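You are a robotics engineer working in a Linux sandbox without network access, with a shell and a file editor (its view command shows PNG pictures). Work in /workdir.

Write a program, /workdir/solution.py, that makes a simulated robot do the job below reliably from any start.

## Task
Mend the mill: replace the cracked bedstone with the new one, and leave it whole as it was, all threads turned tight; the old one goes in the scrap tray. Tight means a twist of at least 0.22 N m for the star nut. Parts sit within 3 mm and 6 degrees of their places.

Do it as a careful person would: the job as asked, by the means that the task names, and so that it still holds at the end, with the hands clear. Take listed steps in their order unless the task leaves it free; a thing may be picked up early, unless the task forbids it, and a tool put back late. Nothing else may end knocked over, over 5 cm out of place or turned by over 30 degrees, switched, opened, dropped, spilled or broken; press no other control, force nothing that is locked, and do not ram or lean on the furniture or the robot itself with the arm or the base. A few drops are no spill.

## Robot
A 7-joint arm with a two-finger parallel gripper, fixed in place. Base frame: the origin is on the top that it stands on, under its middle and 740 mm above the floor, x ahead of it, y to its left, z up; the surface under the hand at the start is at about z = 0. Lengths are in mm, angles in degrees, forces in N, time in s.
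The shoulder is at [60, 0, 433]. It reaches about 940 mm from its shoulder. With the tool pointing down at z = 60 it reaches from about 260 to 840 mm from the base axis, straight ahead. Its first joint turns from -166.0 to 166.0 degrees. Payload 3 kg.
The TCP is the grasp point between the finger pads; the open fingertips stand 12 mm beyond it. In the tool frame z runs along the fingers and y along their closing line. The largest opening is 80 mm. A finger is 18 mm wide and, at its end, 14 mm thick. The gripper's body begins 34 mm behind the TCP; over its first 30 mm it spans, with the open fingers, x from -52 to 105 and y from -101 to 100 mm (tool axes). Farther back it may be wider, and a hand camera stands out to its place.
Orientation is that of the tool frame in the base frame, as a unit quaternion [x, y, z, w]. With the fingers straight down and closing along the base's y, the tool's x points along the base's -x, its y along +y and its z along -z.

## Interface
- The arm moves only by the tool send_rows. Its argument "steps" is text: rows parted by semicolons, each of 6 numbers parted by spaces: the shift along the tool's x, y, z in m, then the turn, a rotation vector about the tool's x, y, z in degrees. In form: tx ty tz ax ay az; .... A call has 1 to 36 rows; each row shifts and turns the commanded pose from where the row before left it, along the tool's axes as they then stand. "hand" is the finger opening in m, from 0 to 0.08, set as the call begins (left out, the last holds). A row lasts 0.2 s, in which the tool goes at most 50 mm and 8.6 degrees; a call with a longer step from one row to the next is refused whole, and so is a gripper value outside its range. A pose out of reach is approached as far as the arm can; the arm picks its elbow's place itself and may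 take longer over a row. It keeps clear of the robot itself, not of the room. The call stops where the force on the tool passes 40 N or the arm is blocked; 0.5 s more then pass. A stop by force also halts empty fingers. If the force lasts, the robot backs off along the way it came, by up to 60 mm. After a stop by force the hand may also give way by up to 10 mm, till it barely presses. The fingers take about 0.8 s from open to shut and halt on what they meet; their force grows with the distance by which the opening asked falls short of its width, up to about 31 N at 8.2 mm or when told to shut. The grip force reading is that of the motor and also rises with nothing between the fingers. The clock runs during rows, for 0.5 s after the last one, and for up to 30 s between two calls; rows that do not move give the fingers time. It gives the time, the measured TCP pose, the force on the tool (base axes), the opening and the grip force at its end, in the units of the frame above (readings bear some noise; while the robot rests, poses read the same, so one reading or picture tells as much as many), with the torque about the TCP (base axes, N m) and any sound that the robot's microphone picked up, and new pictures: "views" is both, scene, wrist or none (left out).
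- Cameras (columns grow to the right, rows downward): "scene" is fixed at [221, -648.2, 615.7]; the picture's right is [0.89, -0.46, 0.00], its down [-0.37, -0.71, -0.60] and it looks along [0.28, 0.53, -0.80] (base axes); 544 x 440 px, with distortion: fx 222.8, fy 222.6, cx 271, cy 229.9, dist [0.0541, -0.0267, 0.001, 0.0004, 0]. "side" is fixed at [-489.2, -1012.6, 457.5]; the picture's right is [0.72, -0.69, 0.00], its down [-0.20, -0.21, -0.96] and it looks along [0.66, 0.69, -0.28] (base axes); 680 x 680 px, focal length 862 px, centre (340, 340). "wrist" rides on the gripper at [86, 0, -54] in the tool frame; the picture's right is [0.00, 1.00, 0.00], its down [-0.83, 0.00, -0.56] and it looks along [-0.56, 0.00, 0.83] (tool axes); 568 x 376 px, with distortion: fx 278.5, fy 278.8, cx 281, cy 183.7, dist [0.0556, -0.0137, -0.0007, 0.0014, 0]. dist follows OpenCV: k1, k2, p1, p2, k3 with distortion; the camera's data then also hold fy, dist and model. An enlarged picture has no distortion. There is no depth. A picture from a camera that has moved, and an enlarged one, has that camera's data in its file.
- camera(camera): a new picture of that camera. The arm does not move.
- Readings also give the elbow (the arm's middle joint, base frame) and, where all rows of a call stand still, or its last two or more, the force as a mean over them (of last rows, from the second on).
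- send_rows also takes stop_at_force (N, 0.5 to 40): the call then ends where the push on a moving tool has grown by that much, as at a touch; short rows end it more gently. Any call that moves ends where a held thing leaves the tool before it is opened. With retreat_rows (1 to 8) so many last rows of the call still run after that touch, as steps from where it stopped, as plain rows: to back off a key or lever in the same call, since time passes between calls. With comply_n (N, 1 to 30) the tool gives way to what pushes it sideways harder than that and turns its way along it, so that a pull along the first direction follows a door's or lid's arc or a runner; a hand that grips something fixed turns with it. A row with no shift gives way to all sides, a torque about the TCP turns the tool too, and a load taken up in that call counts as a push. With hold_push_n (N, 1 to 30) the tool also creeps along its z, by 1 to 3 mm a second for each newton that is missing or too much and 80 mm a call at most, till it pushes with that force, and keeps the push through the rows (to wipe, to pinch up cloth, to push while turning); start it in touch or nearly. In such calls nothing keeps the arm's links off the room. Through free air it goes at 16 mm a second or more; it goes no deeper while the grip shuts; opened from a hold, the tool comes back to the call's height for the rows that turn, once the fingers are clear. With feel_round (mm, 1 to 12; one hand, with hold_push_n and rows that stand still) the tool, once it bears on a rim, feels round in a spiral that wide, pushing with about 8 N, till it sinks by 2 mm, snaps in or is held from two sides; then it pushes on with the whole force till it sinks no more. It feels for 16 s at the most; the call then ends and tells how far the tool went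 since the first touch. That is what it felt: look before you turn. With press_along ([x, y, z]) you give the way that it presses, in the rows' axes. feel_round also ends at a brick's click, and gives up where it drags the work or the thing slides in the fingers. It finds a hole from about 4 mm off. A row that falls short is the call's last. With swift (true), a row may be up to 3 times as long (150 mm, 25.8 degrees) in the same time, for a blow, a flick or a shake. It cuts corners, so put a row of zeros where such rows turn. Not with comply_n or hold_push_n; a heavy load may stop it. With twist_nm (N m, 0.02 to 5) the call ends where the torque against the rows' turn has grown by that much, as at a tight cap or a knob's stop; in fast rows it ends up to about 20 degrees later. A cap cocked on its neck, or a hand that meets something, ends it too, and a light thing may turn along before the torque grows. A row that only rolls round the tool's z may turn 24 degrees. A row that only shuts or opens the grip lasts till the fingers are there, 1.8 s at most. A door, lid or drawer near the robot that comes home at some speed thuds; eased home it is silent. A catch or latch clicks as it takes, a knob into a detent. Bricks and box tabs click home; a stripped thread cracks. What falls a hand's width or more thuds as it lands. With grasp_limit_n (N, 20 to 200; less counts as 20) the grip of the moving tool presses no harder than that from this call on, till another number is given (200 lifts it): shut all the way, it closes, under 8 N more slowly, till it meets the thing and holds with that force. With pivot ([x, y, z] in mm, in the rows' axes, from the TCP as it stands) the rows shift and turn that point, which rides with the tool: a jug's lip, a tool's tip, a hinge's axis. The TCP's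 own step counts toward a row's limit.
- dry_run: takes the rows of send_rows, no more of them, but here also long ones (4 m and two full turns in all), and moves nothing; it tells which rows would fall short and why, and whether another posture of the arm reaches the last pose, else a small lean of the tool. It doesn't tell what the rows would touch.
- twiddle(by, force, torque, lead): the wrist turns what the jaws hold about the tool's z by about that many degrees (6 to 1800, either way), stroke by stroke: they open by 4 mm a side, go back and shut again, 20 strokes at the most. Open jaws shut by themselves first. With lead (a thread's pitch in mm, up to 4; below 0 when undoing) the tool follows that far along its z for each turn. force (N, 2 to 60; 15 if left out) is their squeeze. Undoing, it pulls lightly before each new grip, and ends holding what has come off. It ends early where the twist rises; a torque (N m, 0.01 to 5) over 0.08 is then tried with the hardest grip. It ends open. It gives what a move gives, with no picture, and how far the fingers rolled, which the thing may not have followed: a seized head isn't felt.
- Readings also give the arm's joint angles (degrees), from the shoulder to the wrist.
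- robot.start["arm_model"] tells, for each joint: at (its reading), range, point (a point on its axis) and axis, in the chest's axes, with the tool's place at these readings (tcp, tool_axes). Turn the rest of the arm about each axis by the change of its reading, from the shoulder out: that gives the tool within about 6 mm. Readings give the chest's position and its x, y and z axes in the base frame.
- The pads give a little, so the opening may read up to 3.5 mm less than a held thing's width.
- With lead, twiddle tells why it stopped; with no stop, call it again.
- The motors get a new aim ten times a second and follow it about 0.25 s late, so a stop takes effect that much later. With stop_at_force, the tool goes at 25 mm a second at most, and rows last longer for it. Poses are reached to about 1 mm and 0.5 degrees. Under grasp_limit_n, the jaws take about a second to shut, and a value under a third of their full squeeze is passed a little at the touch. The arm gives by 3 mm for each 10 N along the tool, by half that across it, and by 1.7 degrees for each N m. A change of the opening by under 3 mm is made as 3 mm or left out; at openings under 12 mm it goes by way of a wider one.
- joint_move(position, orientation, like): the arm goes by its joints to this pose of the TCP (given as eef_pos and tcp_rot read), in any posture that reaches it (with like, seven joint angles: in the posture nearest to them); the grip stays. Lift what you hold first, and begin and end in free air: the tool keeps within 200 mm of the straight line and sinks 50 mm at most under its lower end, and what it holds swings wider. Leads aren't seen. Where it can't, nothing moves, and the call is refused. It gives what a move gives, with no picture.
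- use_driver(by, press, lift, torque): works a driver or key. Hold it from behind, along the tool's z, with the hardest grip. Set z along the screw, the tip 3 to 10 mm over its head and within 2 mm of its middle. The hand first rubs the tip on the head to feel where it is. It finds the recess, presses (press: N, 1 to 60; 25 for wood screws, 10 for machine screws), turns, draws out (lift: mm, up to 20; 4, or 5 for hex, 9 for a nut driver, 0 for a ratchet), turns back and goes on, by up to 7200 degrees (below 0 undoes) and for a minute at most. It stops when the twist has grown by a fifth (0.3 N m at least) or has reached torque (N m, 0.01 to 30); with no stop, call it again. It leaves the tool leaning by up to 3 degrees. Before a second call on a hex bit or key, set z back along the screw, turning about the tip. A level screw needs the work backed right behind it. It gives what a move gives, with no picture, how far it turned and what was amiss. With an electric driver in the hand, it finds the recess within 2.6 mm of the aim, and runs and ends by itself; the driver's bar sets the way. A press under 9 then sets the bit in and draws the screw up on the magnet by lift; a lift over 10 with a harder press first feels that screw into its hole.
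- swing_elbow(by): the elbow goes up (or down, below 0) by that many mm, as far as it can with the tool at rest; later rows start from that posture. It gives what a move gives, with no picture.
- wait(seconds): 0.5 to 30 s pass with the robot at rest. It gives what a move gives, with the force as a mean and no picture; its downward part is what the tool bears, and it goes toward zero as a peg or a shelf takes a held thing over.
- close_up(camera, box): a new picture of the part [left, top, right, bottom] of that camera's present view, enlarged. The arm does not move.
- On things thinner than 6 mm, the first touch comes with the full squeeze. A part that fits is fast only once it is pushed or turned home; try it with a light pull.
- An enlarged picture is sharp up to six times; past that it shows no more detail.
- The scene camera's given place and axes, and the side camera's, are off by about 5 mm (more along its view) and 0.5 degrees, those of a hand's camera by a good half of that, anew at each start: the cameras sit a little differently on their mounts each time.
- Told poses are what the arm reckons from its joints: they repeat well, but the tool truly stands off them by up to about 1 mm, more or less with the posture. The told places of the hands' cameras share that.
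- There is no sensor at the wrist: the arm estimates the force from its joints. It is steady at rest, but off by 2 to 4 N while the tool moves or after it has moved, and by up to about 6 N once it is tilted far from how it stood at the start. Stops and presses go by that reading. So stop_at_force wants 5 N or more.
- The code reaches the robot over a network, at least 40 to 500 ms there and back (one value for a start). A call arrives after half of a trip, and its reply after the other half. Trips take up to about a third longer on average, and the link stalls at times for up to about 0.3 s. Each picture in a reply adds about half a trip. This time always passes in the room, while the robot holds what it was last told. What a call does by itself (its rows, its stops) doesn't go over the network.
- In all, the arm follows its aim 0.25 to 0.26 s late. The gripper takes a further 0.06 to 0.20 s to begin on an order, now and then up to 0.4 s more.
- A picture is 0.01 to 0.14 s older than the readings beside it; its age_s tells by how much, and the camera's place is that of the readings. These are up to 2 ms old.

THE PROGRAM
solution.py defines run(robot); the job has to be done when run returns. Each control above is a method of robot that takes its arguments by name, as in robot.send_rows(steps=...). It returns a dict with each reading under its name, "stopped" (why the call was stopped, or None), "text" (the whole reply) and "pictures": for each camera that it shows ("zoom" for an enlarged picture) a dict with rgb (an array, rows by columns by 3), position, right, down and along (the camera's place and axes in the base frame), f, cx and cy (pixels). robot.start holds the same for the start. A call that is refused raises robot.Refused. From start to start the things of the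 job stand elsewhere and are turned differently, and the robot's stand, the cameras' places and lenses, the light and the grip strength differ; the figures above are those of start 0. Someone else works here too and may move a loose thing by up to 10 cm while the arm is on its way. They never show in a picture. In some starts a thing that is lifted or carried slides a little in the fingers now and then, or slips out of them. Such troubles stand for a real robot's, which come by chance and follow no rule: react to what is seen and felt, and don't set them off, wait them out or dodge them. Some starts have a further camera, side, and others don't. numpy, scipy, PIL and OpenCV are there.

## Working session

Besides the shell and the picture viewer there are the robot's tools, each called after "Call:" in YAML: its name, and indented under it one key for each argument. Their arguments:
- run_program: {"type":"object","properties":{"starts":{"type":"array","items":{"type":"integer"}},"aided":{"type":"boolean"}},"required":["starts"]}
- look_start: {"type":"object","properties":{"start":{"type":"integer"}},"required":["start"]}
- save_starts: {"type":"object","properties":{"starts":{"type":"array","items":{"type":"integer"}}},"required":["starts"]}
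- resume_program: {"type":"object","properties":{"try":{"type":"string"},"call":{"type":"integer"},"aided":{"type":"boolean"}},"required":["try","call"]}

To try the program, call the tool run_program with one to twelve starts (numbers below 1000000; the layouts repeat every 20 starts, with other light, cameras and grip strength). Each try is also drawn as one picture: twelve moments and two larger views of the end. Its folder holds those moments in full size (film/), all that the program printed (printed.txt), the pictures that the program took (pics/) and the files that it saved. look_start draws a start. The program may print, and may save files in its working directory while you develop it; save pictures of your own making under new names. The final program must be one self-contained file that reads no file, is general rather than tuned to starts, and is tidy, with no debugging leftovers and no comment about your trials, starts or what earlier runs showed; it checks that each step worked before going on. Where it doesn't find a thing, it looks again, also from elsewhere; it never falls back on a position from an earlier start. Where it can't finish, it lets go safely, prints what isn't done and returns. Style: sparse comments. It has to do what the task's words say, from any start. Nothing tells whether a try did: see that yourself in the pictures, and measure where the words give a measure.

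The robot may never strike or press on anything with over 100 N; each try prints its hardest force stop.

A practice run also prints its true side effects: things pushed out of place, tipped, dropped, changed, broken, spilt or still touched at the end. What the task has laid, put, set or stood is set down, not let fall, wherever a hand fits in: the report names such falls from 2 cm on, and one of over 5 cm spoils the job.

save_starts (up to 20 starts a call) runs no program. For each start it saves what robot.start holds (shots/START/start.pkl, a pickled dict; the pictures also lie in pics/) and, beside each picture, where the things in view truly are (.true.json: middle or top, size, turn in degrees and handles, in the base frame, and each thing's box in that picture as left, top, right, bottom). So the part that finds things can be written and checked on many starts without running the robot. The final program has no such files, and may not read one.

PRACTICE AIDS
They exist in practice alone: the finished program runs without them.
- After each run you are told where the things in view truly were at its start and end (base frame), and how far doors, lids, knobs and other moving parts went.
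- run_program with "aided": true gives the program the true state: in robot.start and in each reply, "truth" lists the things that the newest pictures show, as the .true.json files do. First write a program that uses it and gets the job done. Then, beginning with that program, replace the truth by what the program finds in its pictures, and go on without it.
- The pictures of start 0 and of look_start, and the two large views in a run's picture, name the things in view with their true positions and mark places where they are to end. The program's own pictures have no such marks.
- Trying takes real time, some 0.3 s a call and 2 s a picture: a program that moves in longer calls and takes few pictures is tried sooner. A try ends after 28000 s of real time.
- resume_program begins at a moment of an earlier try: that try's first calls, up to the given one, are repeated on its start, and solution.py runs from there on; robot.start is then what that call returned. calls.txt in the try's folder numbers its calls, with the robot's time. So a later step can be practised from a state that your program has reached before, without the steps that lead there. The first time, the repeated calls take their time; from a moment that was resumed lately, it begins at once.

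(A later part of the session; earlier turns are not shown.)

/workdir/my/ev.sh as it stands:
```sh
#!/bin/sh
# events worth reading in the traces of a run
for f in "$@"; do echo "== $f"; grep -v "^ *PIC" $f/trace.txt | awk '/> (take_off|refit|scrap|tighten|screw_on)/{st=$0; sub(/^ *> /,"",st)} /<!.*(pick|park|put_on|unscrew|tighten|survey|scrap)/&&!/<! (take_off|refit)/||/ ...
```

Call:
run_program:
  starts: [206,210,212,213,214,215,216,217,218,219,223,221]
  aided: true

```text
start 206: the program ran to its end; ended at 744 s after 414 calls; force stops 0; side effects: none; picture: runs/037_start206/film.png
truly, at the start (base frame, mm): new bedstone middle [681.0, 4.0, 9.0], turned 130.0 degrees; runner stone middle [550.0, 158.0, 81.0], turned 0.0 degrees; mill hopper middle [550.0, 158.0, 92.0], turned 0.0 degrees; mill crank middle [587.0, 158.0, 132.0], turned 0.0 degrees; brass collar middle [550.0, 158.0, 150.0], turned 0.0 degrees; star nut middle [550.0, 158.0, 164.0], turned 0.0 degrees; scrap tray top [860.0, 138.0, 4.0], turned 0.0 degrees; leaflet middle [570.0, 408.0, 133.0], turned 2.0 degrees; peg board middle [260.0, 228.0, 27.0], turned 0.0 degrees
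truly, at the end (base frame, mm): new bedstone middle [550.0, 158.0, 64.0], turned -179.0 degrees; runner stone middle [550.0, 157.0, 82.0], turned 0.0 degrees; mill hopper middle [550.0, 158.0, 92.0], turned 0.0 degrees; mill crank middle [587.0, 158.0, 132.0], turned 0.0 degrees; brass collar middle [550.0, 158.0, 150.0], turned 0.0 degrees; star nut middle [550.0, 158.0, 164.0], turned 41.0 degrees; cracked bedstone middle [858.0, 136.0, 13.0], turned -46.0 degrees; scrap tray top [861.0, 138.0, 4.0], turned 0.0 degrees; leaflet middle [570.0, 408.0, 133.0], turned 2.0 degrees; peg board middle [260.0, 228.0, 27.0], turned 0.0 degrees; scrap tray middle [861.0, 138.0, 13.0], turned 0.0 degrees
The mill is mended.

start 210: the program ran to its end; ended at 814 s after 442 calls; force stops 0; side effects: none; picture: runs/037_start210/film.png
truly, at the start (base frame, mm): new bedstone middle [670.0, 93.0, 9.0], turned -153.0 degrees; runner stone middle [500.0, 158.0, 81.0], turned 0.0 degrees; mill hopper middle [500.0, 158.0, 92.0], turned 0.0 degrees; mill crank middle [537.0, 158.0, 132.0], turned 0.0 degrees; brass collar middle [500.0, 158.0, 150.0], turned 0.0 degrees; star nut middle [500.0, 158.0, 164.0], turned 0.0 degrees; scrap tray top [810.0, 138.0, 4.0], turned 0.0 degrees
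truly, at the end (base frame, mm): new bedstone middle [500.0, 158.0, 64.0], turned -90.0 degrees; runner stone middle [500.0, 158.0, 82.0], turned -2.0 degrees; mill hopper middle [499.0, 158.0, 92.0], turned 3.0 degrees; mill crank middle [536.0, 159.0, 132.0], turned 0.0 degrees; brass collar middle [499.0, 158.0, 150.0], turned -7.0 degrees; star nut middle [500.0, 158.0, 164.0], turned -23.0 degrees; cracked bedstone middle [809.0, 138.0, 13.0], turned -46.0 degrees; scrap tray top [811.0, 139.0, 4.0], turned 0.0 degrees; leaflet middle [570.0, 455.0, 133.0], turned 12.0 degrees; peg board middle [210.0, 228.0, 27.0], turned 0.0 degrees; scrap tray middle [811.0, 139.0, 13.0], turned 0.0 degrees
The mill is mended.

start 212: the program ran to its end; ended at 740 s after 419 calls; force stops 0; side effects: none; picture: runs/037_start212/film.png
truly, at the start (base frame, mm): new bedstone middle [563.0, -103.0, 9.0], turned -100.0 degrees; runner stone middle [500.0, 58.0, 81.0], turned 0.0 degrees; mill hopper middle [500.0, 58.0, 92.0], turned 0.0 degrees; mill crank middle [537.0, 58.0, 132.0], turned 0.0 degrees; brass collar middle [500.0, 58.0, 150.0], turned 0.0 degrees; star nut middle [500.0, 58.0, 164.0], turned 0.0 degrees; scrap tray top [810.0, 38.0, 4.0], turned 0.0 degrees
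truly, at the end (base frame, mm): new bedstone middle [500.0, 58.0, 64.0], turned -90.0 degrees; runner stone middle [500.0, 58.0, 82.0], turned 0.0 degrees; mill hopper middle [500.0, 57.0, 92.0], turned 0.0 degrees; mill crank middle [536.0, 57.0, 132.0], turned -1.0 degrees; brass collar middle [500.0, 58.0, 150.0], turned -2.0 degrees; star nut middle [500.0, 58.0, 164.0], turned -15.0 degrees; cracked bedstone middle [809.0, 41.0, 13.0], turned -44.0 degrees; scrap tray top [811.0, 39.0, 4.0], turned 0.0 degrees; leaflet middle [527.0, 339.0, 133.0], turned 0.0 degrees; peg board middle [210.0, 128.0, 27.0], turned 0.0 degrees; scrap tray middle [811.0, 39.0, 13.0], turned 0.0 degrees
The mill is mended.

start 213: the program ran to its end; ended at 680 s after 358 calls; force stops 0; side effects: none; picture: runs/037_start213/film.png
truly, at the start (base frame, mm): new bedstone middle [401.0, 296.0, 9.0], turned -160.0 degrees; mill hopper middle [171.0, 324.0, 92.0], turned 45.0 degrees; mill crank middle [197.0, 350.0, 132.0], turned 45.0 degrees; brass collar middle [171.0, 324.0, 150.0], turned 45.0 degrees; star nut middle [171.0, 324.0, 164.0], turned 45.0 degrees; scrap tray top [313.0, 467.0, 4.0], turned -108.0 degrees
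truly, at the end (base frame, mm): new bedstone middle [172.0, 324.0, 64.0], turned 135.0 degrees; runner stone middle [171.0, 324.0, 82.0], turned 44.0 degrees; mill hopper middle [172.0, 325.0, 92.0], turned 48.0 degrees; mill crank middle [197.0, 350.0, 131.0], turned 45.0 degrees; brass collar middle [171.0, 324.0, 151.0], turned -3.0 degrees; star nut middle [398.0, 459.0, 18.0], turned 150.0 degrees; cracked bedstone middle [316.0, 467.0, 13.0], turned 101.0 degrees; scrap tray top [312.0, 467.0, 4.0], turned -108.0 degrees; leaflet middle [50.0, 610.0, 133.0], turned 37.0 degrees; scrap tray middle [312.0, 467.0, 13.0], turned -108.0 degrees
Stopped: a step fails again and again. Not done: fitting the star nut, screwing the star nut down, tightening the star nut.

start 214: the program ran to its end; ended at 694 s after 404 calls; force stops 0; side effects: none; picture: runs/037_start214/film.png
truly, at the start (base frame, mm): new bedstone middle [591.0, 137.0, 9.0], turned 67.0 degrees; runner stone middle [350.0, 108.0, 81.0], turned 0.0 degrees; mill hopper middle [350.0, 108.0, 92.0], turned 0.0 degrees; mill crank middle [387.0, 108.0, 132.0], turned 0.0 degrees; brass collar middle [350.0, 108.0, 150.0], turned 0.0 degrees; star nut middle [350.0, 108.0, 164.0], turned 0.0 degrees; scrap tray top [585.0, -18.0, 4.0], turned -80.0 degrees; leaflet middle [297.0, 401.0, 133.0], turned -13.0 degrees; scrap tray middle [585.0, -18.0, 13.0], turned -80.0 degrees
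truly, at the end (base frame, mm): new bedstone middle [350.0, 108.0, 64.0], turned 0.0 degrees; runner stone middle [350.0, 108.0, 82.0], turned 0.0 degrees; mill hopper middle [351.0, 109.0, 92.0], turned 0.0 degrees; mill crank middle [386.0, 109.0, 132.0], turned 2.0 degrees; brass collar middle [349.0, 109.0, 150.0], turned 5.0 degrees; star nut middle [350.0, 108.0, 164.0], turned -15.0 degrees; cracked bedstone middle [586.0, -15.0, 13.0], turned 145.0 degrees; scrap tray top [585.0, -18.0, 4.0], turned -80.0 degrees; leaflet middle [297.0, 401.0, 133.0], turned -13.0 degrees; scrap tray middle [585.0, -18.0, 13.0], turned -80.0 degrees; peg board middle [60.0, 178.0, 27.0], turned 0.0 degrees
The mill is mended.

start 215: the program ran to its end; ended at 724 s after 415 calls; force stops 0; side effects: none; picture: runs/037_start215/film.png
truly, at the start (base frame, mm): new bedstone middle [450.0, 15.0, 9.0], turned 105.0 degrees; runner stone middle [450.0, 158.0, 81.0], turned 0.0 degrees; mill hopper middle [450.0, 158.0, 92.0], turned 0.0 degrees; mill crank middle [487.0, 158.0, 132.0], turned 0.0 degrees; brass collar middle [450.0, 158.0, 150.0], turned 0.0 degrees; star nut middle [450.0, 158.0, 164.0], turned 0.0 degrees; scrap tray top [760.0, 138.0, 4.0], turned 0.0 degrees
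truly, at the end (base frame, mm): new bedstone middle [450.0, 159.0, 64.0], turned 90.0 degrees; runner stone middle [450.0, 159.0, 82.0], turned 0.0 degrees; mill hopper middle [450.0, 159.0, 92.0], turned -1.0 degrees; mill crank middle [486.0, 159.0, 132.0], turned 1.0 degrees; brass collar middle [450.0, 159.0, 150.0], turned 0.0 degrees; star nut middle [450.0, 158.0, 164.0], turned 41.0 degrees; cracked bedstone middle [760.0, 139.0, 13.0], turned -44.0 degrees; scrap tray top [761.0, 139.0, 4.0], turned 0.0 degrees; leaflet middle [542.0, 384.0, 133.0], turned 6.0 degrees; peg board middle [160.0, 228.0, 27.0], turned 0.0 degrees; scrap tray middle [761.0, 139.0, 13.0], turned 0.0 degrees
The mill is mended.

start 216: the program ran to its end; ended at 702 s after 421 calls; force stops 0; side effects: none; picture: runs/037_start216/film.png
truly, at the start (base frame, mm): new bedstone middle [421.0, -404.0, 9.0], turned -120.0 degrees; runner stone middle [501.0, -277.0, 81.0], turned -45.0 degrees; mill hopper middle [501.0, -277.0, 92.0], turned -45.0 degrees; mill crank middle [526.0, -303.0, 132.0], turned -45.0 degrees; brass collar middle [501.0, -277.0, 150.0], turned -45.0 degrees; star nut middle [501.0, -277.0, 164.0], turned -45.0 degrees; scrap tray top [706.0, -511.0, 4.0], turned -45.0 degrees; leaflet middle [677.0, -107.0, 133.0], turned -48.0 degrees
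truly, at the end (base frame, mm): new bedstone middle [500.0, -278.0, 64.0], turned -135.0 degrees; runner stone middle [501.0, -277.0, 82.0], turned -45.0 degrees; mill hopper middle [502.0, -278.0, 92.0], turned -45.0 degrees; mill crank middle [525.0, -303.0, 132.0], turned -46.0 degrees; brass collar middle [500.0, -277.0, 150.0], turned -50.0 degrees; star nut middle [501.0, -277.0, 164.0], turned -63.0 degrees; cracked bedstone middle [703.0, -511.0, 13.0], turned -59.0 degrees; scrap tray top [705.0, -511.0, 4.0], turned -45.0 degrees; leaflet middle [677.0, -107.0, 133.0], turned -48.0 degrees; peg board middle [345.0, -23.0, 27.0], turned -45.0 degrees; scrap tray middle [705.0, -511.0, 13.0], turned -45.0 degrees
The mill is mended.

start 217: the program ran to its end; ended at 767 s after 443 calls; force stops 0; side effects: none; picture: runs/037_start217/film.png
truly, at the start (base frame, mm): new bedstone middle [574.0, -173.0, 9.0], turned 73.0 degrees; runner stone middle [430.0, -65.0, 81.0], turned -45.0 degrees; mill hopper middle [430.0, -65.0, 92.0], turned -45.0 degrees; mill crank middle [456.0, -91.0, 132.0], turned -45.0 degrees; brass collar middle [430.0, -65.0, 150.0], turned -45.0 degrees; star nut middle [430.0, -65.0, 164.0], turned -45.0 degrees; scrap tray top [635.0, -299.0, 4.0], turned -45.0 degrees; leaflet middle [670.0, 65.0, 133.0], turned -31.0 degrees; peg board middle [275.0, 189.0, 27.0], turned -45.0 degrees
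truly, at the end (base frame, mm): new bedstone middle [430.0, -66.0, 64.0], turned 45.0 degrees; runner stone middle [429.0, -66.0, 82.0], turned -45.0 degrees; mill hopper middle [430.0, -65.0, 92.0], turned -45.0 degrees; mill crank middle [455.0, -91.0, 132.0], turned -46.0 degrees; brass collar middle [429.0, -65.0, 150.0], turned -48.0 degrees; star nut middle [430.0, -65.0, 164.0], turned -63.0 degrees; cracked bedstone middle [636.0, -297.0, 13.0], turned 74.0 degrees; scrap tray top [634.0, -298.0, 4.0], turned -45.0 degrees; leaflet middle [670.0, 65.0, 133.0], turned -31.0 degrees; peg board middle [275.0, 189.0, 27.0], turned -45.0 degrees; scrap tray middle [634.0, -298.0, 13.0], turned -45.0 degrees
The mill is mended.

start 218: the program ran to its end; ended at 727 s after 403 calls; force stops 0; side effects: none; picture: runs/037_start218/film.png
truly, at the start (base frame, mm): new bedstone middle [489.0, -330.0, 9.0], turned -154.0 degrees; runner stone middle [430.0, -207.0, 81.0], turned -45.0 degrees; mill hopper middle [430.0, -207.0, 92.0], turned -45.0 degrees; mill crank middle [456.0, -232.0, 132.0], turned -45.0 degrees; brass collar middle [430.0, -207.0, 150.0], turned -45.0 degrees; star nut middle [430.0, -207.0, 164.0], turned -45.0 degrees; scrap tray top [635.0, -440.0, 4.0], turned -45.0 degrees
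truly, at the end (base frame, mm): new bedstone middle [430.0, -207.0, 64.0], turned 135.0 degrees; runner stone middle [430.0, -206.0, 82.0], turned -45.0 degrees; mill hopper middle [431.0, -207.0, 92.0], turned -45.0 degrees; mill crank middle [455.0, -233.0, 132.0], turned -46.0 degrees; brass collar middle [429.0, -206.0, 150.0], turned -46.0 degrees; star nut middle [430.0, -207.0, 164.0], turned -62.0 degrees; cracked bedstone middle [635.0, -438.0, 13.0], turned -90.0 degrees; scrap tray top [635.0, -440.0, 4.0], turned -45.0 degrees; leaflet middle [586.0, 32.0, 133.0], turned -39.0 degrees; peg board middle [275.0, 48.0, 27.0], turned -45.0 degrees; scrap tray middle [635.0, -440.0, 13.0], turned -45.0 degrees
The mill is mended.

start 219: the program ran to its end; ended at 826 s after 415 calls; force stops 0; side effects: none; picture: runs/037_start219/film.png
truly, at the start (base frame, mm): new bedstone middle [584.0, 113.0, 9.0], turned -90.0 degrees; runner stone middle [450.0, 158.0, 81.0], turned 0.0 degrees; mill hopper middle [450.0, 158.0, 92.0], turned 0.0 degrees; mill crank middle [487.0, 158.0, 132.0], turned 0.0 degrees; brass collar middle [450.0, 158.0, 150.0], turned 0.0 degrees; star nut middle [450.0, 158.0, 164.0], turned 0.0 degrees; scrap tray top [760.0, 138.0, 4.0], turned 0.0 degrees; leaflet middle [583.0, 444.0, 133.0], turned -8.0 degrees
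truly, at the end (base frame, mm): new bedstone middle [450.0, 158.0, 64.0], turned -179.0 degrees; runner stone middle [450.0, 157.0, 82.0], turned 0.0 degrees; mill hopper middle [451.0, 157.0, 92.0], turned 0.0 degrees; mill crank middle [486.0, 157.0, 132.0], turned -1.0 degrees; brass collar middle [449.0, 159.0, 150.0], turned 3.0 degrees; star nut middle [450.0, 158.0, 164.0], turned -18.0 degrees; cracked bedstone middle [759.0, 143.0, 13.0], turned -45.0 degrees; scrap tray top [761.0, 139.0, 4.0], turned 0.0 degrees; leaflet middle [583.0, 444.0, 133.0], turned -8.0 degrees; peg board middle [160.0, 228.0, 27.0], turned 0.0 degrees; scrap tray middle [761.0, 139.0, 13.0], turned 0.0 degrees
The mill is mended.

start 223: the program ran to its end; ended at 751 s after 418 calls; force stops 0; side effects: none; picture: runs/037_start223/film.png
truly, at the start (base frame, mm): new bedstone middle [500.0, 339.0, 9.0], turned 65.0 degrees; runner stone middle [400.0, 258.0, 81.0], turned 0.0 degrees; mill hopper middle [400.0, 258.0, 92.0], turned 0.0 degrees; mill crank middle [436.0, 258.0, 132.0], turned 0.0 degrees; brass collar middle [400.0, 258.0, 150.0], turned 0.0 degrees; star nut middle [400.0, 258.0, 164.0], turned 0.0 degrees; scrap tray top [710.0, 238.0, 4.0], turned 0.0 degrees
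truly, at the end (base frame, mm): new bedstone middle [400.0, 258.0, 64.0], turned 0.0 degrees; runner stone middle [400.0, 257.0, 82.0], turned 0.0 degrees; mill hopper middle [399.0, 257.0, 92.0], turned 0.0 degrees; mill crank middle [436.0, 258.0, 132.0], turned -1.0 degrees; brass collar middle [399.0, 258.0, 150.0], turned 0.0 degrees; star nut middle [400.0, 258.0, 164.0], turned -18.0 degrees; cracked bedstone middle [709.0, 236.0, 13.0], turned -61.0 degrees; scrap tray top [711.0, 239.0, 4.0], turned 0.0 degrees; leaflet middle [496.0, 551.0, 133.0], turned 9.0 degrees; peg board middle [110.0, 328.0, 27.0], turned 0.0 degrees; scrap tray middle [711.0, 239.0, 13.0], turned 0.0 degrees
The mill is mended.

start 221: the program ran to its end; ended at 940 s after 512 calls; force stops 0; side effects: none; picture: runs/037_start221/film.png
truly, at the start (base frame, mm): new bedstone middle [668.0, 52.0, 9.0], turned -93.0 degrees; runner stone middle [500.0, 158.0, 81.0], turned 0.0 degrees; mill hopper middle [500.0, 158.0, 92.0], turned 0.0 degrees; mill crank middle [537.0, 158.0, 132.0], turned 0.0 degrees; brass collar middle [500.0, 158.0, 150.0], turned 0.0 degrees; star nut middle [500.0, 158.0, 164.0], turned 0.0 degrees; scrap tray top [810.0, 138.0, 4.0], turned 0.0 degrees
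truly, at the end (base frame, mm): new bedstone middle [500.0, 158.0, 64.0], turned -90.0 degrees; runner stone middle [500.0, 159.0, 82.0], turned 0.0 degrees; mill hopper middle [499.0, 158.0, 92.0], turned -5.0 degrees; mill crank middle [536.0, 158.0, 132.0], turned -1.0 degrees; brass collar middle [500.0, 158.0, 150.0], turned 2.0 degrees; star nut middle [500.0, 158.0, 164.0], turned 41.0 degrees; cracked bedstone middle [809.0, 137.0, 13.0], turned -46.0 degrees; scrap tray top [812.0, 139.0, 4.0], turned 0.0 degrees; leaflet middle [434.0, 438.0, 133.0], turned 8.0 degrees; peg board middle [210.0, 228.0, 27.0], turned 0.0 degrees; scrap tray middle [812.0, 139.0, 13.0], turned 0.0 degrees
The mill is mended.
```

```bash
cd /workdir && ls && ls runs | tail -15 && wc -l src/*.py
```

```text
__pycache__
my
pics
runs
shots
solution.py
src
start0
036_start209
036_start210
036_start211
037_start206
037_start210
037_start212
037_start213
037_start214
037_start215
037_start216
037_start217
037_start218
037_start219
037_start221
037_start223
  237 src/a_arm.py
   99 src/b_shapes.py
  168 src/c_view.py
  791 src/d_job.py
  380 src/m1.py
   95 src/z_log.py
 1770 total
```

```bash
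cd /workdir && my/ev.sh runs/037_* 2>&1 | cut -c1-200 | head -120
```

```text
== runs/037_start206
refit new bedstone: < confirm False [679.2,4.9,20.0,37.0,0.0,0.0]
refit new bedstone: < approach False 
refit new bedstone: > find new bedstone
== runs/037_start210
take_off crank: <! pick Slipped('the crank slips out of the fingers')
take_off hopper: <! pick Slipped('the hopper slips out of the fingers')
== runs/037_start212
refit new bedstone: < confirm False [562.7,-105.0,20.0,-10.0,0.0,0.0]
refit new bedstone: < approach False 
refit new bedstone: > find new bedstone
== runs/037_start213
take_off star nut: 165s step [215.9,304.7,225.9,186.3,-0.3] e [0.0,0.0,0.0] F [-0.4,0.2,-0.2] Tz -0.11 gap 0.0 sw 42 stopped in row 7: the held thing left the tool; the commande heard: thud
take_off star nut: <! park Slipped('the star nut slips out of the fingers')
take_off star nut: > find star nut
take_off collar: 204s step [361.7,204.0,225.1,44.9,-0.0] e [0.0,0.0,0.0] F [0.2,-0.4,0.5] Tz 0.02 gap 0.0 sw 22 stopped in row 11: the held thing left the tool; the command heard: thud
take_off collar: <! park Slipped('the collar slips out of the fingers')
take_off collar: > find collar
refit crank: 572s roll,pause,hold_push_n,press_along,feel_round [170.2,323.2,153.3,44.6,-1.3] e [0.0,0.0,0.0] F [-0.6,-2.2,1.6] Tz 0.02 gap 22.5 sw 6 stopped in row 3: it sank and bea
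refit crank: 577s roll,pause,hold_push_n,press_along [170.2,323.2,153.3,44.6,-1.3] e [0.3,0.2,-0.1] F [1.0,0.0,6.4] Tz -0.01 gap 22.5 sw 7 
refit crank: 584s roll,pause,hold_push_n,press_along,feel_round [171.4,323.1,153.2,44.2,-1.1] e [0.0,0.0,0.0] F [-0.4,0.1,1.3] Tz -0.01 gap 22.5 sw 7 stopped in row 3: it sank and bea
refit crank: 589s roll,pause,hold_push_n,press_along [171.4,323.1,153.2,44.2,-1.1] e [-0.3,0.7,0.0] F [0.6,-0.3,3.7] Tz 0.02 gap 22.5 sw 6 
refit crank: < slide_home False 
refit star nut: <! pick OutOfReach('no safe pose is within reach')
refit star nut: <! pick OutOfReach('no safe pose is within reach')
refit star nut: <! pick OutOfReach('no safe pose is within reach')
refit star nut: <! pick OutOfReach('no safe pose is within reach')
refit star nut: <! pick OutOfReach('no safe pose is within reach')
refit star nut: <! pick OutOfReach('no safe pose is within reach')
refit star nut: <! pick OutOfReach('no safe pose is within reach')
refit star nut: <! pick OutOfReach('no safe pose is within reach')
refit star nut: <! pick OutOfReach('no safe pose is within reach')
== runs/037_start214
== runs/037_start215
refit runner stone: < confirm False [561.0,59.3,20.0,89.8,0.0,0.0]
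refit runner stone: < approach False 
refit runner stone: > find runner stone
== runs/037_start216
== runs/037_start217
take_off hopper: <! pick Slipped('the hopper slips out of the fingers')
refit new bedstone: < refit False 
== runs/037_start218
== runs/037_start219
== runs/037_start221
take_off collar: <! pick Slipped('the collar slips out of the fingers')
take_off runner stone: <! pick Slipped('the runner stone slips out of the fingers')
refit star nut: 634s step [608.9,-33.2,172.8,-28.8,0.0] e [0.0,0.0,0.0] F [-0.2,0.2,0.7] Tz -0.11 gap 0.0 sw 16 stopped in row 4: the held thing left the tool; the commande heard: thud
refit star nut: <! put_on Slipped('the star nut slips out of the fingers')
refit star nut: > find star nut
refit star nut: <! pick Slipped('the star nut slips out of the fingers')
refit star nut: > find star nut
refit star nut: > find star nut
refit star nut: < refit False 
== runs/037_start223
```

```bash
cd /workdir && cat src/a_arm.py src/b_shapes.py
```

```text
"""Replaces the mill's cracked bedstone, guided by the wrist camera and by touch."""
from contextlib import suppress
from dataclasses import dataclass, replace
from itertools import islice

import cv2
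import numpy as np
from scipy.optimize import least_squares
from scipy.spatial.transform import Rotation

SHOULDER = np.array([60.0, 0.0, 433.0])
FIRST_AXIS = SHOULDER[:2]
UP = np.array([0.0, 0.0, 1.0])
STILL = [0.0] * 6


class Trouble(Exception):
    pass


class Slipped(Trouble):
    pass


class OutOfReach(Trouble):
    pass


def spin(degrees):
    return Rotation.from_euler('z', degrees, degrees=True)


def tipped(yaw, tilt):
    return spin(yaw) * Rotation.from_euler('y', tilt, degrees=True)


def heading(degrees):
    return np.array([np.cos(np.radians(degrees)), np.sin(np.radians(degrees))])


def bearing(vector):
    return float(np.degrees(np.arctan2(vector[1], vector[0])))


def wrap(angle, period=360.0):
    return (angle + period / 2) % period - period / 2


def unit(vector):
    return vector / np.linalg.norm(vector)


def lattice(*axes):
    return np.stack(np.meshgrid(*axes, indexing='ij'), -1).reshape(-1, len(axes)).astype(float)


def span(half, step):
    return step * np.arange(-round(half / step), round(half / step) + 1)


# A hand pose is [x, y, z, yaw, lean]. At yaw 0 the wrist camera is on the -x side;
# a positive lean tips the hand's body toward the yaw and lifts the camera.
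def attitude(yaw, lean):
    return tipped(yaw, lean) * Rotation.from_quat([0, 1, 0, 0])


def azimuth(place):
    return bearing(place[:2] - FIRST_AXIS)


def radius(place):
    return np.linalg.norm(place[:2] - FIRST_AXIS)


def easy_yaw(place, yaw, period=360.0):
    """The equivalent yaw nearest to the middle of the wrist's range at that place."""
    middle = azimuth(place) + 45
    return middle + wrap(yaw - middle, period)


def raised(pose, by):
    return np.array([*pose[:2], pose[2] + by, *pose[3:]], float)


def at_height(pose, z):
    return raised(pose, z - pose[2])


def within_reach(pose):
    return np.array([*(FIRST_AXIS + np.clip(radius(pose), 300, 690) * heading(azimuth(pose))), *pose[2:]])


def forearm(pose, swing=0.0):
    """Roughly, with the elbow up: the hand's root, the forearm's direction and the arm's left."""
    root = pose[:3] - 207 * attitude(*pose[3:]).apply(UP)
    line = root - SHOULDER
    length, left = np.linalg.norm(line), np.array([*heading(bearing(line) + 90), 0])
    dip = np.arccos(min((length ** 2 + 440 ** 2 - 327 ** 2) / (2 * length * 440), 1))
    turn = Rotation.from_rotvec(np.radians(swing) * unit(line)) * Rotation.from_rotvec(dip * left)
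    return root, turn.apply(unit(line)), left


def awkward(pose):
    """Whether the wrist comes near to bending backward, which throws the elbow out."""
    _, along, left = forearm(pose)
    return bool(np.cross(along, attitude(*pose[3:]).apply(UP)) @ left < 0.15)


def rows_between(a, b, step, turn, roll):
    d = b - a
    only_rolls = np.linalg.norm(d[:3]) < abs(d[3]) / 220 and max(abs(a[4]), abs(b[4])) < 0.01
    count = int(np.ceil(max(np.linalg.norm(d[:3]) / step, np.hypot(d[3], d[4]) / (roll if only_rolls else turn)) - 1e-4))
    poses = np.linspace(a, b, count + 1)
    rows = []
    for p, q in zip(poses, poses[1:]):
        back = attitude(*p[3:]).inv()
        rows.append([*back.apply(q[:3] - p[:3]) / 1000, *(back * attitude(*q[3:])).as_rotvec(degrees=True)])
    return rows


def as_text(rows):
    return '; '.join(' '.join(f'{value:.7f}' for value in row) for row in rows)


class Arm:
    """Moves by absolute poses. `aim` follows the commanded pose, from which the robot's rows start."""

    def __init__(self, robot):
        self.robot = robot
        self.reply = robot.start
        self.resync()

    @property
    def position(self):
        return np.array(self.reply['eef_pos'], float)

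    @property
    def rotation(self):
        return Rotation.from_quat(self.reply['tcp_rot'])

    @property
    def gap(self):
        return self.reply['finger_gap']

    def resync(self):
        axes = self.rotation.as_matrix()
        by_joints = azimuth(self.position) - self.reply['joint angles'][6]
        yaw = by_joints + wrap(bearing(axes[:, 1]) - 90 - by_joints)
        self.aim = np.array([*self.position, yaw, np.degrees(np.arcsin(axes[2, 0]))])
        straighten = (self.rotation.inv() * attitude(*self.aim[3:])).as_rotvec(degrees=True)
        count = int(np.linalg.norm(straighten) / 8) + 1
        self.owed = [[0, 0, 0, *straighten / count]] * count

    def path(self, poses, *limits):
        stops = [self.aim, *(np.asarray(pose, float) for pose in poses)]
        return self.owed + [row for a, b in zip(stops, stops[1:]) for row in rows_between(a, b, *limits)]

    def reaches(self, *poses):
        try:
            return 'fall short' not in self.robot.dry_run(steps=as_text(self.path(poses, 400, 45, 45) + [STILL]))['text']
        except self.robot.Refused:
            return False

    def move(self, *poses, step=40.0, roll=23.9, pause=0, **options):
        """Goes through the poses. False if a touch or a slip stopped the arm."""
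        rows = self.path(poses, step, min(roll, 8.0), roll) + [STILL] * pause or [STILL]
        for first in range(0, len(rows), 36):
            self.reply = self.robot.send_rows(steps=as_text(rows[first:first + 36]), **options)
            if self.reply['stopped']:
                break
        began, goal = self.aim, np.array(poses[-1] if poses else self.aim, float)
        way = goal - began
        if not self.reply['stopped']:
            self.aim, self.owed = goal, []
        elif 'on the row' in self.reply['stopped'] and len(poses) == 1 and np.abs(way[:3]).max() > 3 * np.abs(way[3:]).max():
            self.aim, self.owed = began + way * ((self.position - began[:3]) @ way[:3]) / (way[:3] @ way[:3]), []
        else:
            self.resync()
        return not self.reply['stopped']

    def is_at(self, pose, within):
        askew = (self.rotation.inv() * attitude(*pose[3:])).magnitude()
        return np.linalg.norm(self.position - pose[:3]) < within and np.degrees(askew) < 0.7 * within

    def go(self, *poses, within=3.0, **options):
        """Goes through free air and makes sure of arriving. False if the arm was stopped."""
        goal = np.asarray(poses[-1], float)
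        for attempt in range(3):
            if not self.move(*poses, **options):
                return False
            if self.is_at(goal, within if attempt == 0 else 3.0):
                return True
            self.resync()
            self.lift_elbow()
            poses = [goal]
        raise OutOfReach('the arm does not reach where it has to go')

    def lower(self, pose, beyond=0.0, force=8.0):
        """Feels its way down to a pose, slowly at the end. Gives the height left over."""
        if self.aim[2] > pose[2] + 8:
            for _ in range(2):
                if self.move(raised(pose, 6), stop_at_force=force):
                    break
            else:
                return self.position[2] - pose[2]
        self.move(raised(pose, -beyond), step=1.5, stop_at_force=force)
        return self.position[2] - pose[2]

    def press(self, *poses, **options):
        down = self.rotation.inv().apply(-UP).tolist()
        self.move(*poses, roll=2.0, pause=3, hold_push_n=10, press_along=down, **options)
        self.resync()

    def jaws(self, opening):
        self.move(pause=3, hand=min(opening, 80) / 1000)

    def lift_elbow(self):
        root, _, left = forearm(self.aim)
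        out = np.cross(unit(root - SHOULDER), self.reply['elbow'] - SHOULDER)
        if abs(unit(out) @ left) < np.cos(np.radians(22)):
            with suppress(self.robot.Refused):
                self.reply = self.robot.swing_elbow(by=400)

    def unwind(self):
        """Rises clear of everything and goes by the joints into the usual posture."""
        self.move(at_height(self.aim, max(self.aim[2], 380)), step=20)
        angle = azimuth(self.position)
        if self.position[2] > 290:
            with suppress(self.robot.Refused):
                self.reply = self.robot.joint_move(position=[*(FIRST_AXIS + 420 * heading(angle)).tolist(), 420],
                                                   orientation=attitude(angle, 0).as_quat().tolist(), like=[angle, 0, 0, 130, 0, 50, 0])
        self.resync()

    def twiddle(self, **options):
        self.reply = self.robot.twiddle(**options)
        self.resync()
        return self.reply['stopped'] or ''


ANGLES = np.linspace(-np.pi, np.pi, 361)


def boxy(half_x, half_y):
    return ((np.cos(ANGLES) / half_x) ** 40 + (np.sin(ANGLES) / half_y) ** 40) ** (-1 / 40)


def lobed(core, reach, lobe):
    off = np.radians(wrap(np.degrees(ANGLES), 60))
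    across = lobe ** 2 - (reach * np.sin(off)) ** 2
    return np.maximum(core, np.where(across > 0, reach * np.cos(off) + np.sqrt(np.abs(across)), 0))


def resample(line, spacing, groove=False):
    """Evenly spaced points on a polyline, the direction at each, and whether it is a dark line or an edge."""
    line = np.asarray(line, float)
    run = np.r_[0, np.cumsum(np.linalg.norm(np.diff(line, axis=0), axis=1))]
    count = max(int(run[-1] / spacing), 1)
    at = (np.arange(count) + 0.5) * run[-1] / count
    a, b = (np.stack([np.interp(at + s, run, c) for c in line.T], 1) for s in (-0.1, 0.1))
    return (a + b) / 2, (b - a) / np.linalg.norm(b - a, axis=1, keepdims=True), np.full(count, groove)


def loop(radius, z, x=0.0):
    return np.stack([x + radius * np.cos(ANGLES), radius * np.sin(ANGLES), np.full_like(ANGLES, z)], 1)


class Solid:
    """An outline (radius by angle) swept along z and scaled by a profile of (scale, z)."""

    def __init__(self, profile, outline=1.0, x=0.0, rims=None):
        self.scales, self.heights = np.array(profile, float).T
        self.outline = outline * np.ones_like(ANGLES)
        self.x = x
        self.loops = [loop(s * self.outline, z, x) for s, z in profile]
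        self.rims = self.loops if rims is None else [self.loops[k] for k in rims]

    def flanks(self, eye):
        lines = []
        for low, high in zip(self.loops, self.loops[1:]):
            facing = (np.cross(np.diff(low, axis=0), (high - low)[1:]) * (eye - low[1:])).sum(1) > 0
            if high[0, 2] - low[0, 2] > 3:
                lines += [(low[k], high[k]) for k in np.flatnonzero(facing != np.roll(facing, 1))]
        return lines

    def contains(self, points):
        x, y, z = points[..., 0] - self.x, points[..., 1], points[..., 2]
        limit = np.interp(z, self.heights, self.scales) * np.interp(np.arctan2(y, x), ANGLES, self.outline)
        return (np.hypot(x, y) < limit - 0.4) & (z > self.heights[0] + 0.3) & (z < self.heights[-1] - 0.3)


class Shape:
    """Solids and lines marked on them; the origin lies `origin` above their z = 0."""

    def __init__(self, solids, marks=(), origin=0.0, spacing=1.5, blockers=(), grooves=()):
        self.solids, self.blockers = solids, [*solids, *blockers]
        self.origin, self.spacing = origin * UP, spacing
        self.hull = np.concatenate([line for s in solids for line in s.loops]) - self.origin
        self.size = np.ptp(self.hull[:, :2], axis=0).max()
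        self.fixed = [resample(line, spacing) for line in [rim for s in solids for rim in s.rims] + list(marks)]
        self.fine = [resample(line, spacing, True) for line in grooves]

    def edges(self, eye, focal):
        eye = eye + self.origin
        lines = self.fixed + [resample(line, self.spacing) for s in self.solids for line in s.flanks(eye)]
        lines += self.fine if np.linalg.norm(eye) < 0.93 * focal else []
        points, tangents, grooves = (np.concatenate(column) for column in zip(*lines))
        rays = (eye - points) / np.linalg.norm(eye - points, axis=1, keepdims=True)
        probes = points[:, None] + rays[:, None] * np.geomspace(1.5, 150, 30)[:, None]
        seen = ~np.any([s.contains(probes).any(1) for s in self.blockers], 0)
        return points[seen] - self.origin, tangents[seen], grooves[seen]


def bedstone_marks():
    corners = [(6.3, 6.3), (-6.3, 6.3), (-6.3, -6.3), (6.3, -6.3)]
    sides = [((*a, z), (*b, z)) for a, b in zip(corners, np.roll(corners, 1, 0)) for z in (0, 18)]
    grooves = [((*(11 * heading(a - 5.5)), 18), (*(27 * heading(a - 27.4)), 18)) for a in np.arange(16) * 22.5]
    return sides, grooves


HOPPER_PROFILE = [(40, 0), (40, 43.5), (27, 55.5), (27, 83.7)]
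SQUARE_HOLE, GROOVES = bedstone_marks()
SHAPES = dict(
    nut=Shape([Solid([(1, 5.7), (1, 18.3), (0.92, 19.6)], lobed(16, 14.5, 5.1)), Solid([(10, 0), (10, 5.7)], rims=[0] * 3)],
              [loop(5.2, 19.6), loop(6.1, 0)] * 3, 15, 1.0),
    collar=Shape([Solid([(15, 0), (15, 7.6)])], [loop(6.2, 7.6)], 14.5, 1.0),
    crank=Shape([Solid([(11.9, 5.8), (11.9, 61.5)]), Solid([(1, 53.5), (1, 60)], boxy(38, 5.5), 47, rims=[1]),
                 Solid([(6, 59), (11, 74), (11, 86), (7, 93.5)], x=74, rims=[])], [loop(5.3, 61.5)], 63),
    hopper=Shape([Solid(HOPPER_PROFILE)], [loop(21.9, 83.7)], 86, 2.5),
    runner=Shape([Solid([(28.2, 0), (28.2, 17.3)])], [[(x, -27, 17.3), (x, 27, 17.3)] for x in (-5.5, 5.5)] + [loop(5.3, 11.5), loop(5.3, 0)] * 3, 20),
    stone=Shape([Solid([(28.2, 0), (28.2, 17.3)])], SQUARE_HOLE * 3, 20, grooves=GROOVES),
    old=Shape([Solid([(28, 0), (28, 18)])], SQUARE_HOLE, 20),
    tray=Shape([Solid([(0.98, 1), (1, 25.5)], boxy(60, 60))], [], 0, 4),
    mill=Shape([Solid([(1, 1), (1, 48)], boxy(59.5, 59.5)), Solid([(r, z + 50) for r, z in HOPPER_PROFILE])],
               [loop(21.9, 133.7)], 0, 3,
               [Solid([(11.5, 90), (11.5, 146), (19, 147), (19, 174)]), Solid([(1, 132), (1, 146)], boxy(38, 7), 47),
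                Solid([(12, 143), (12, 179)], x=74)]))
```

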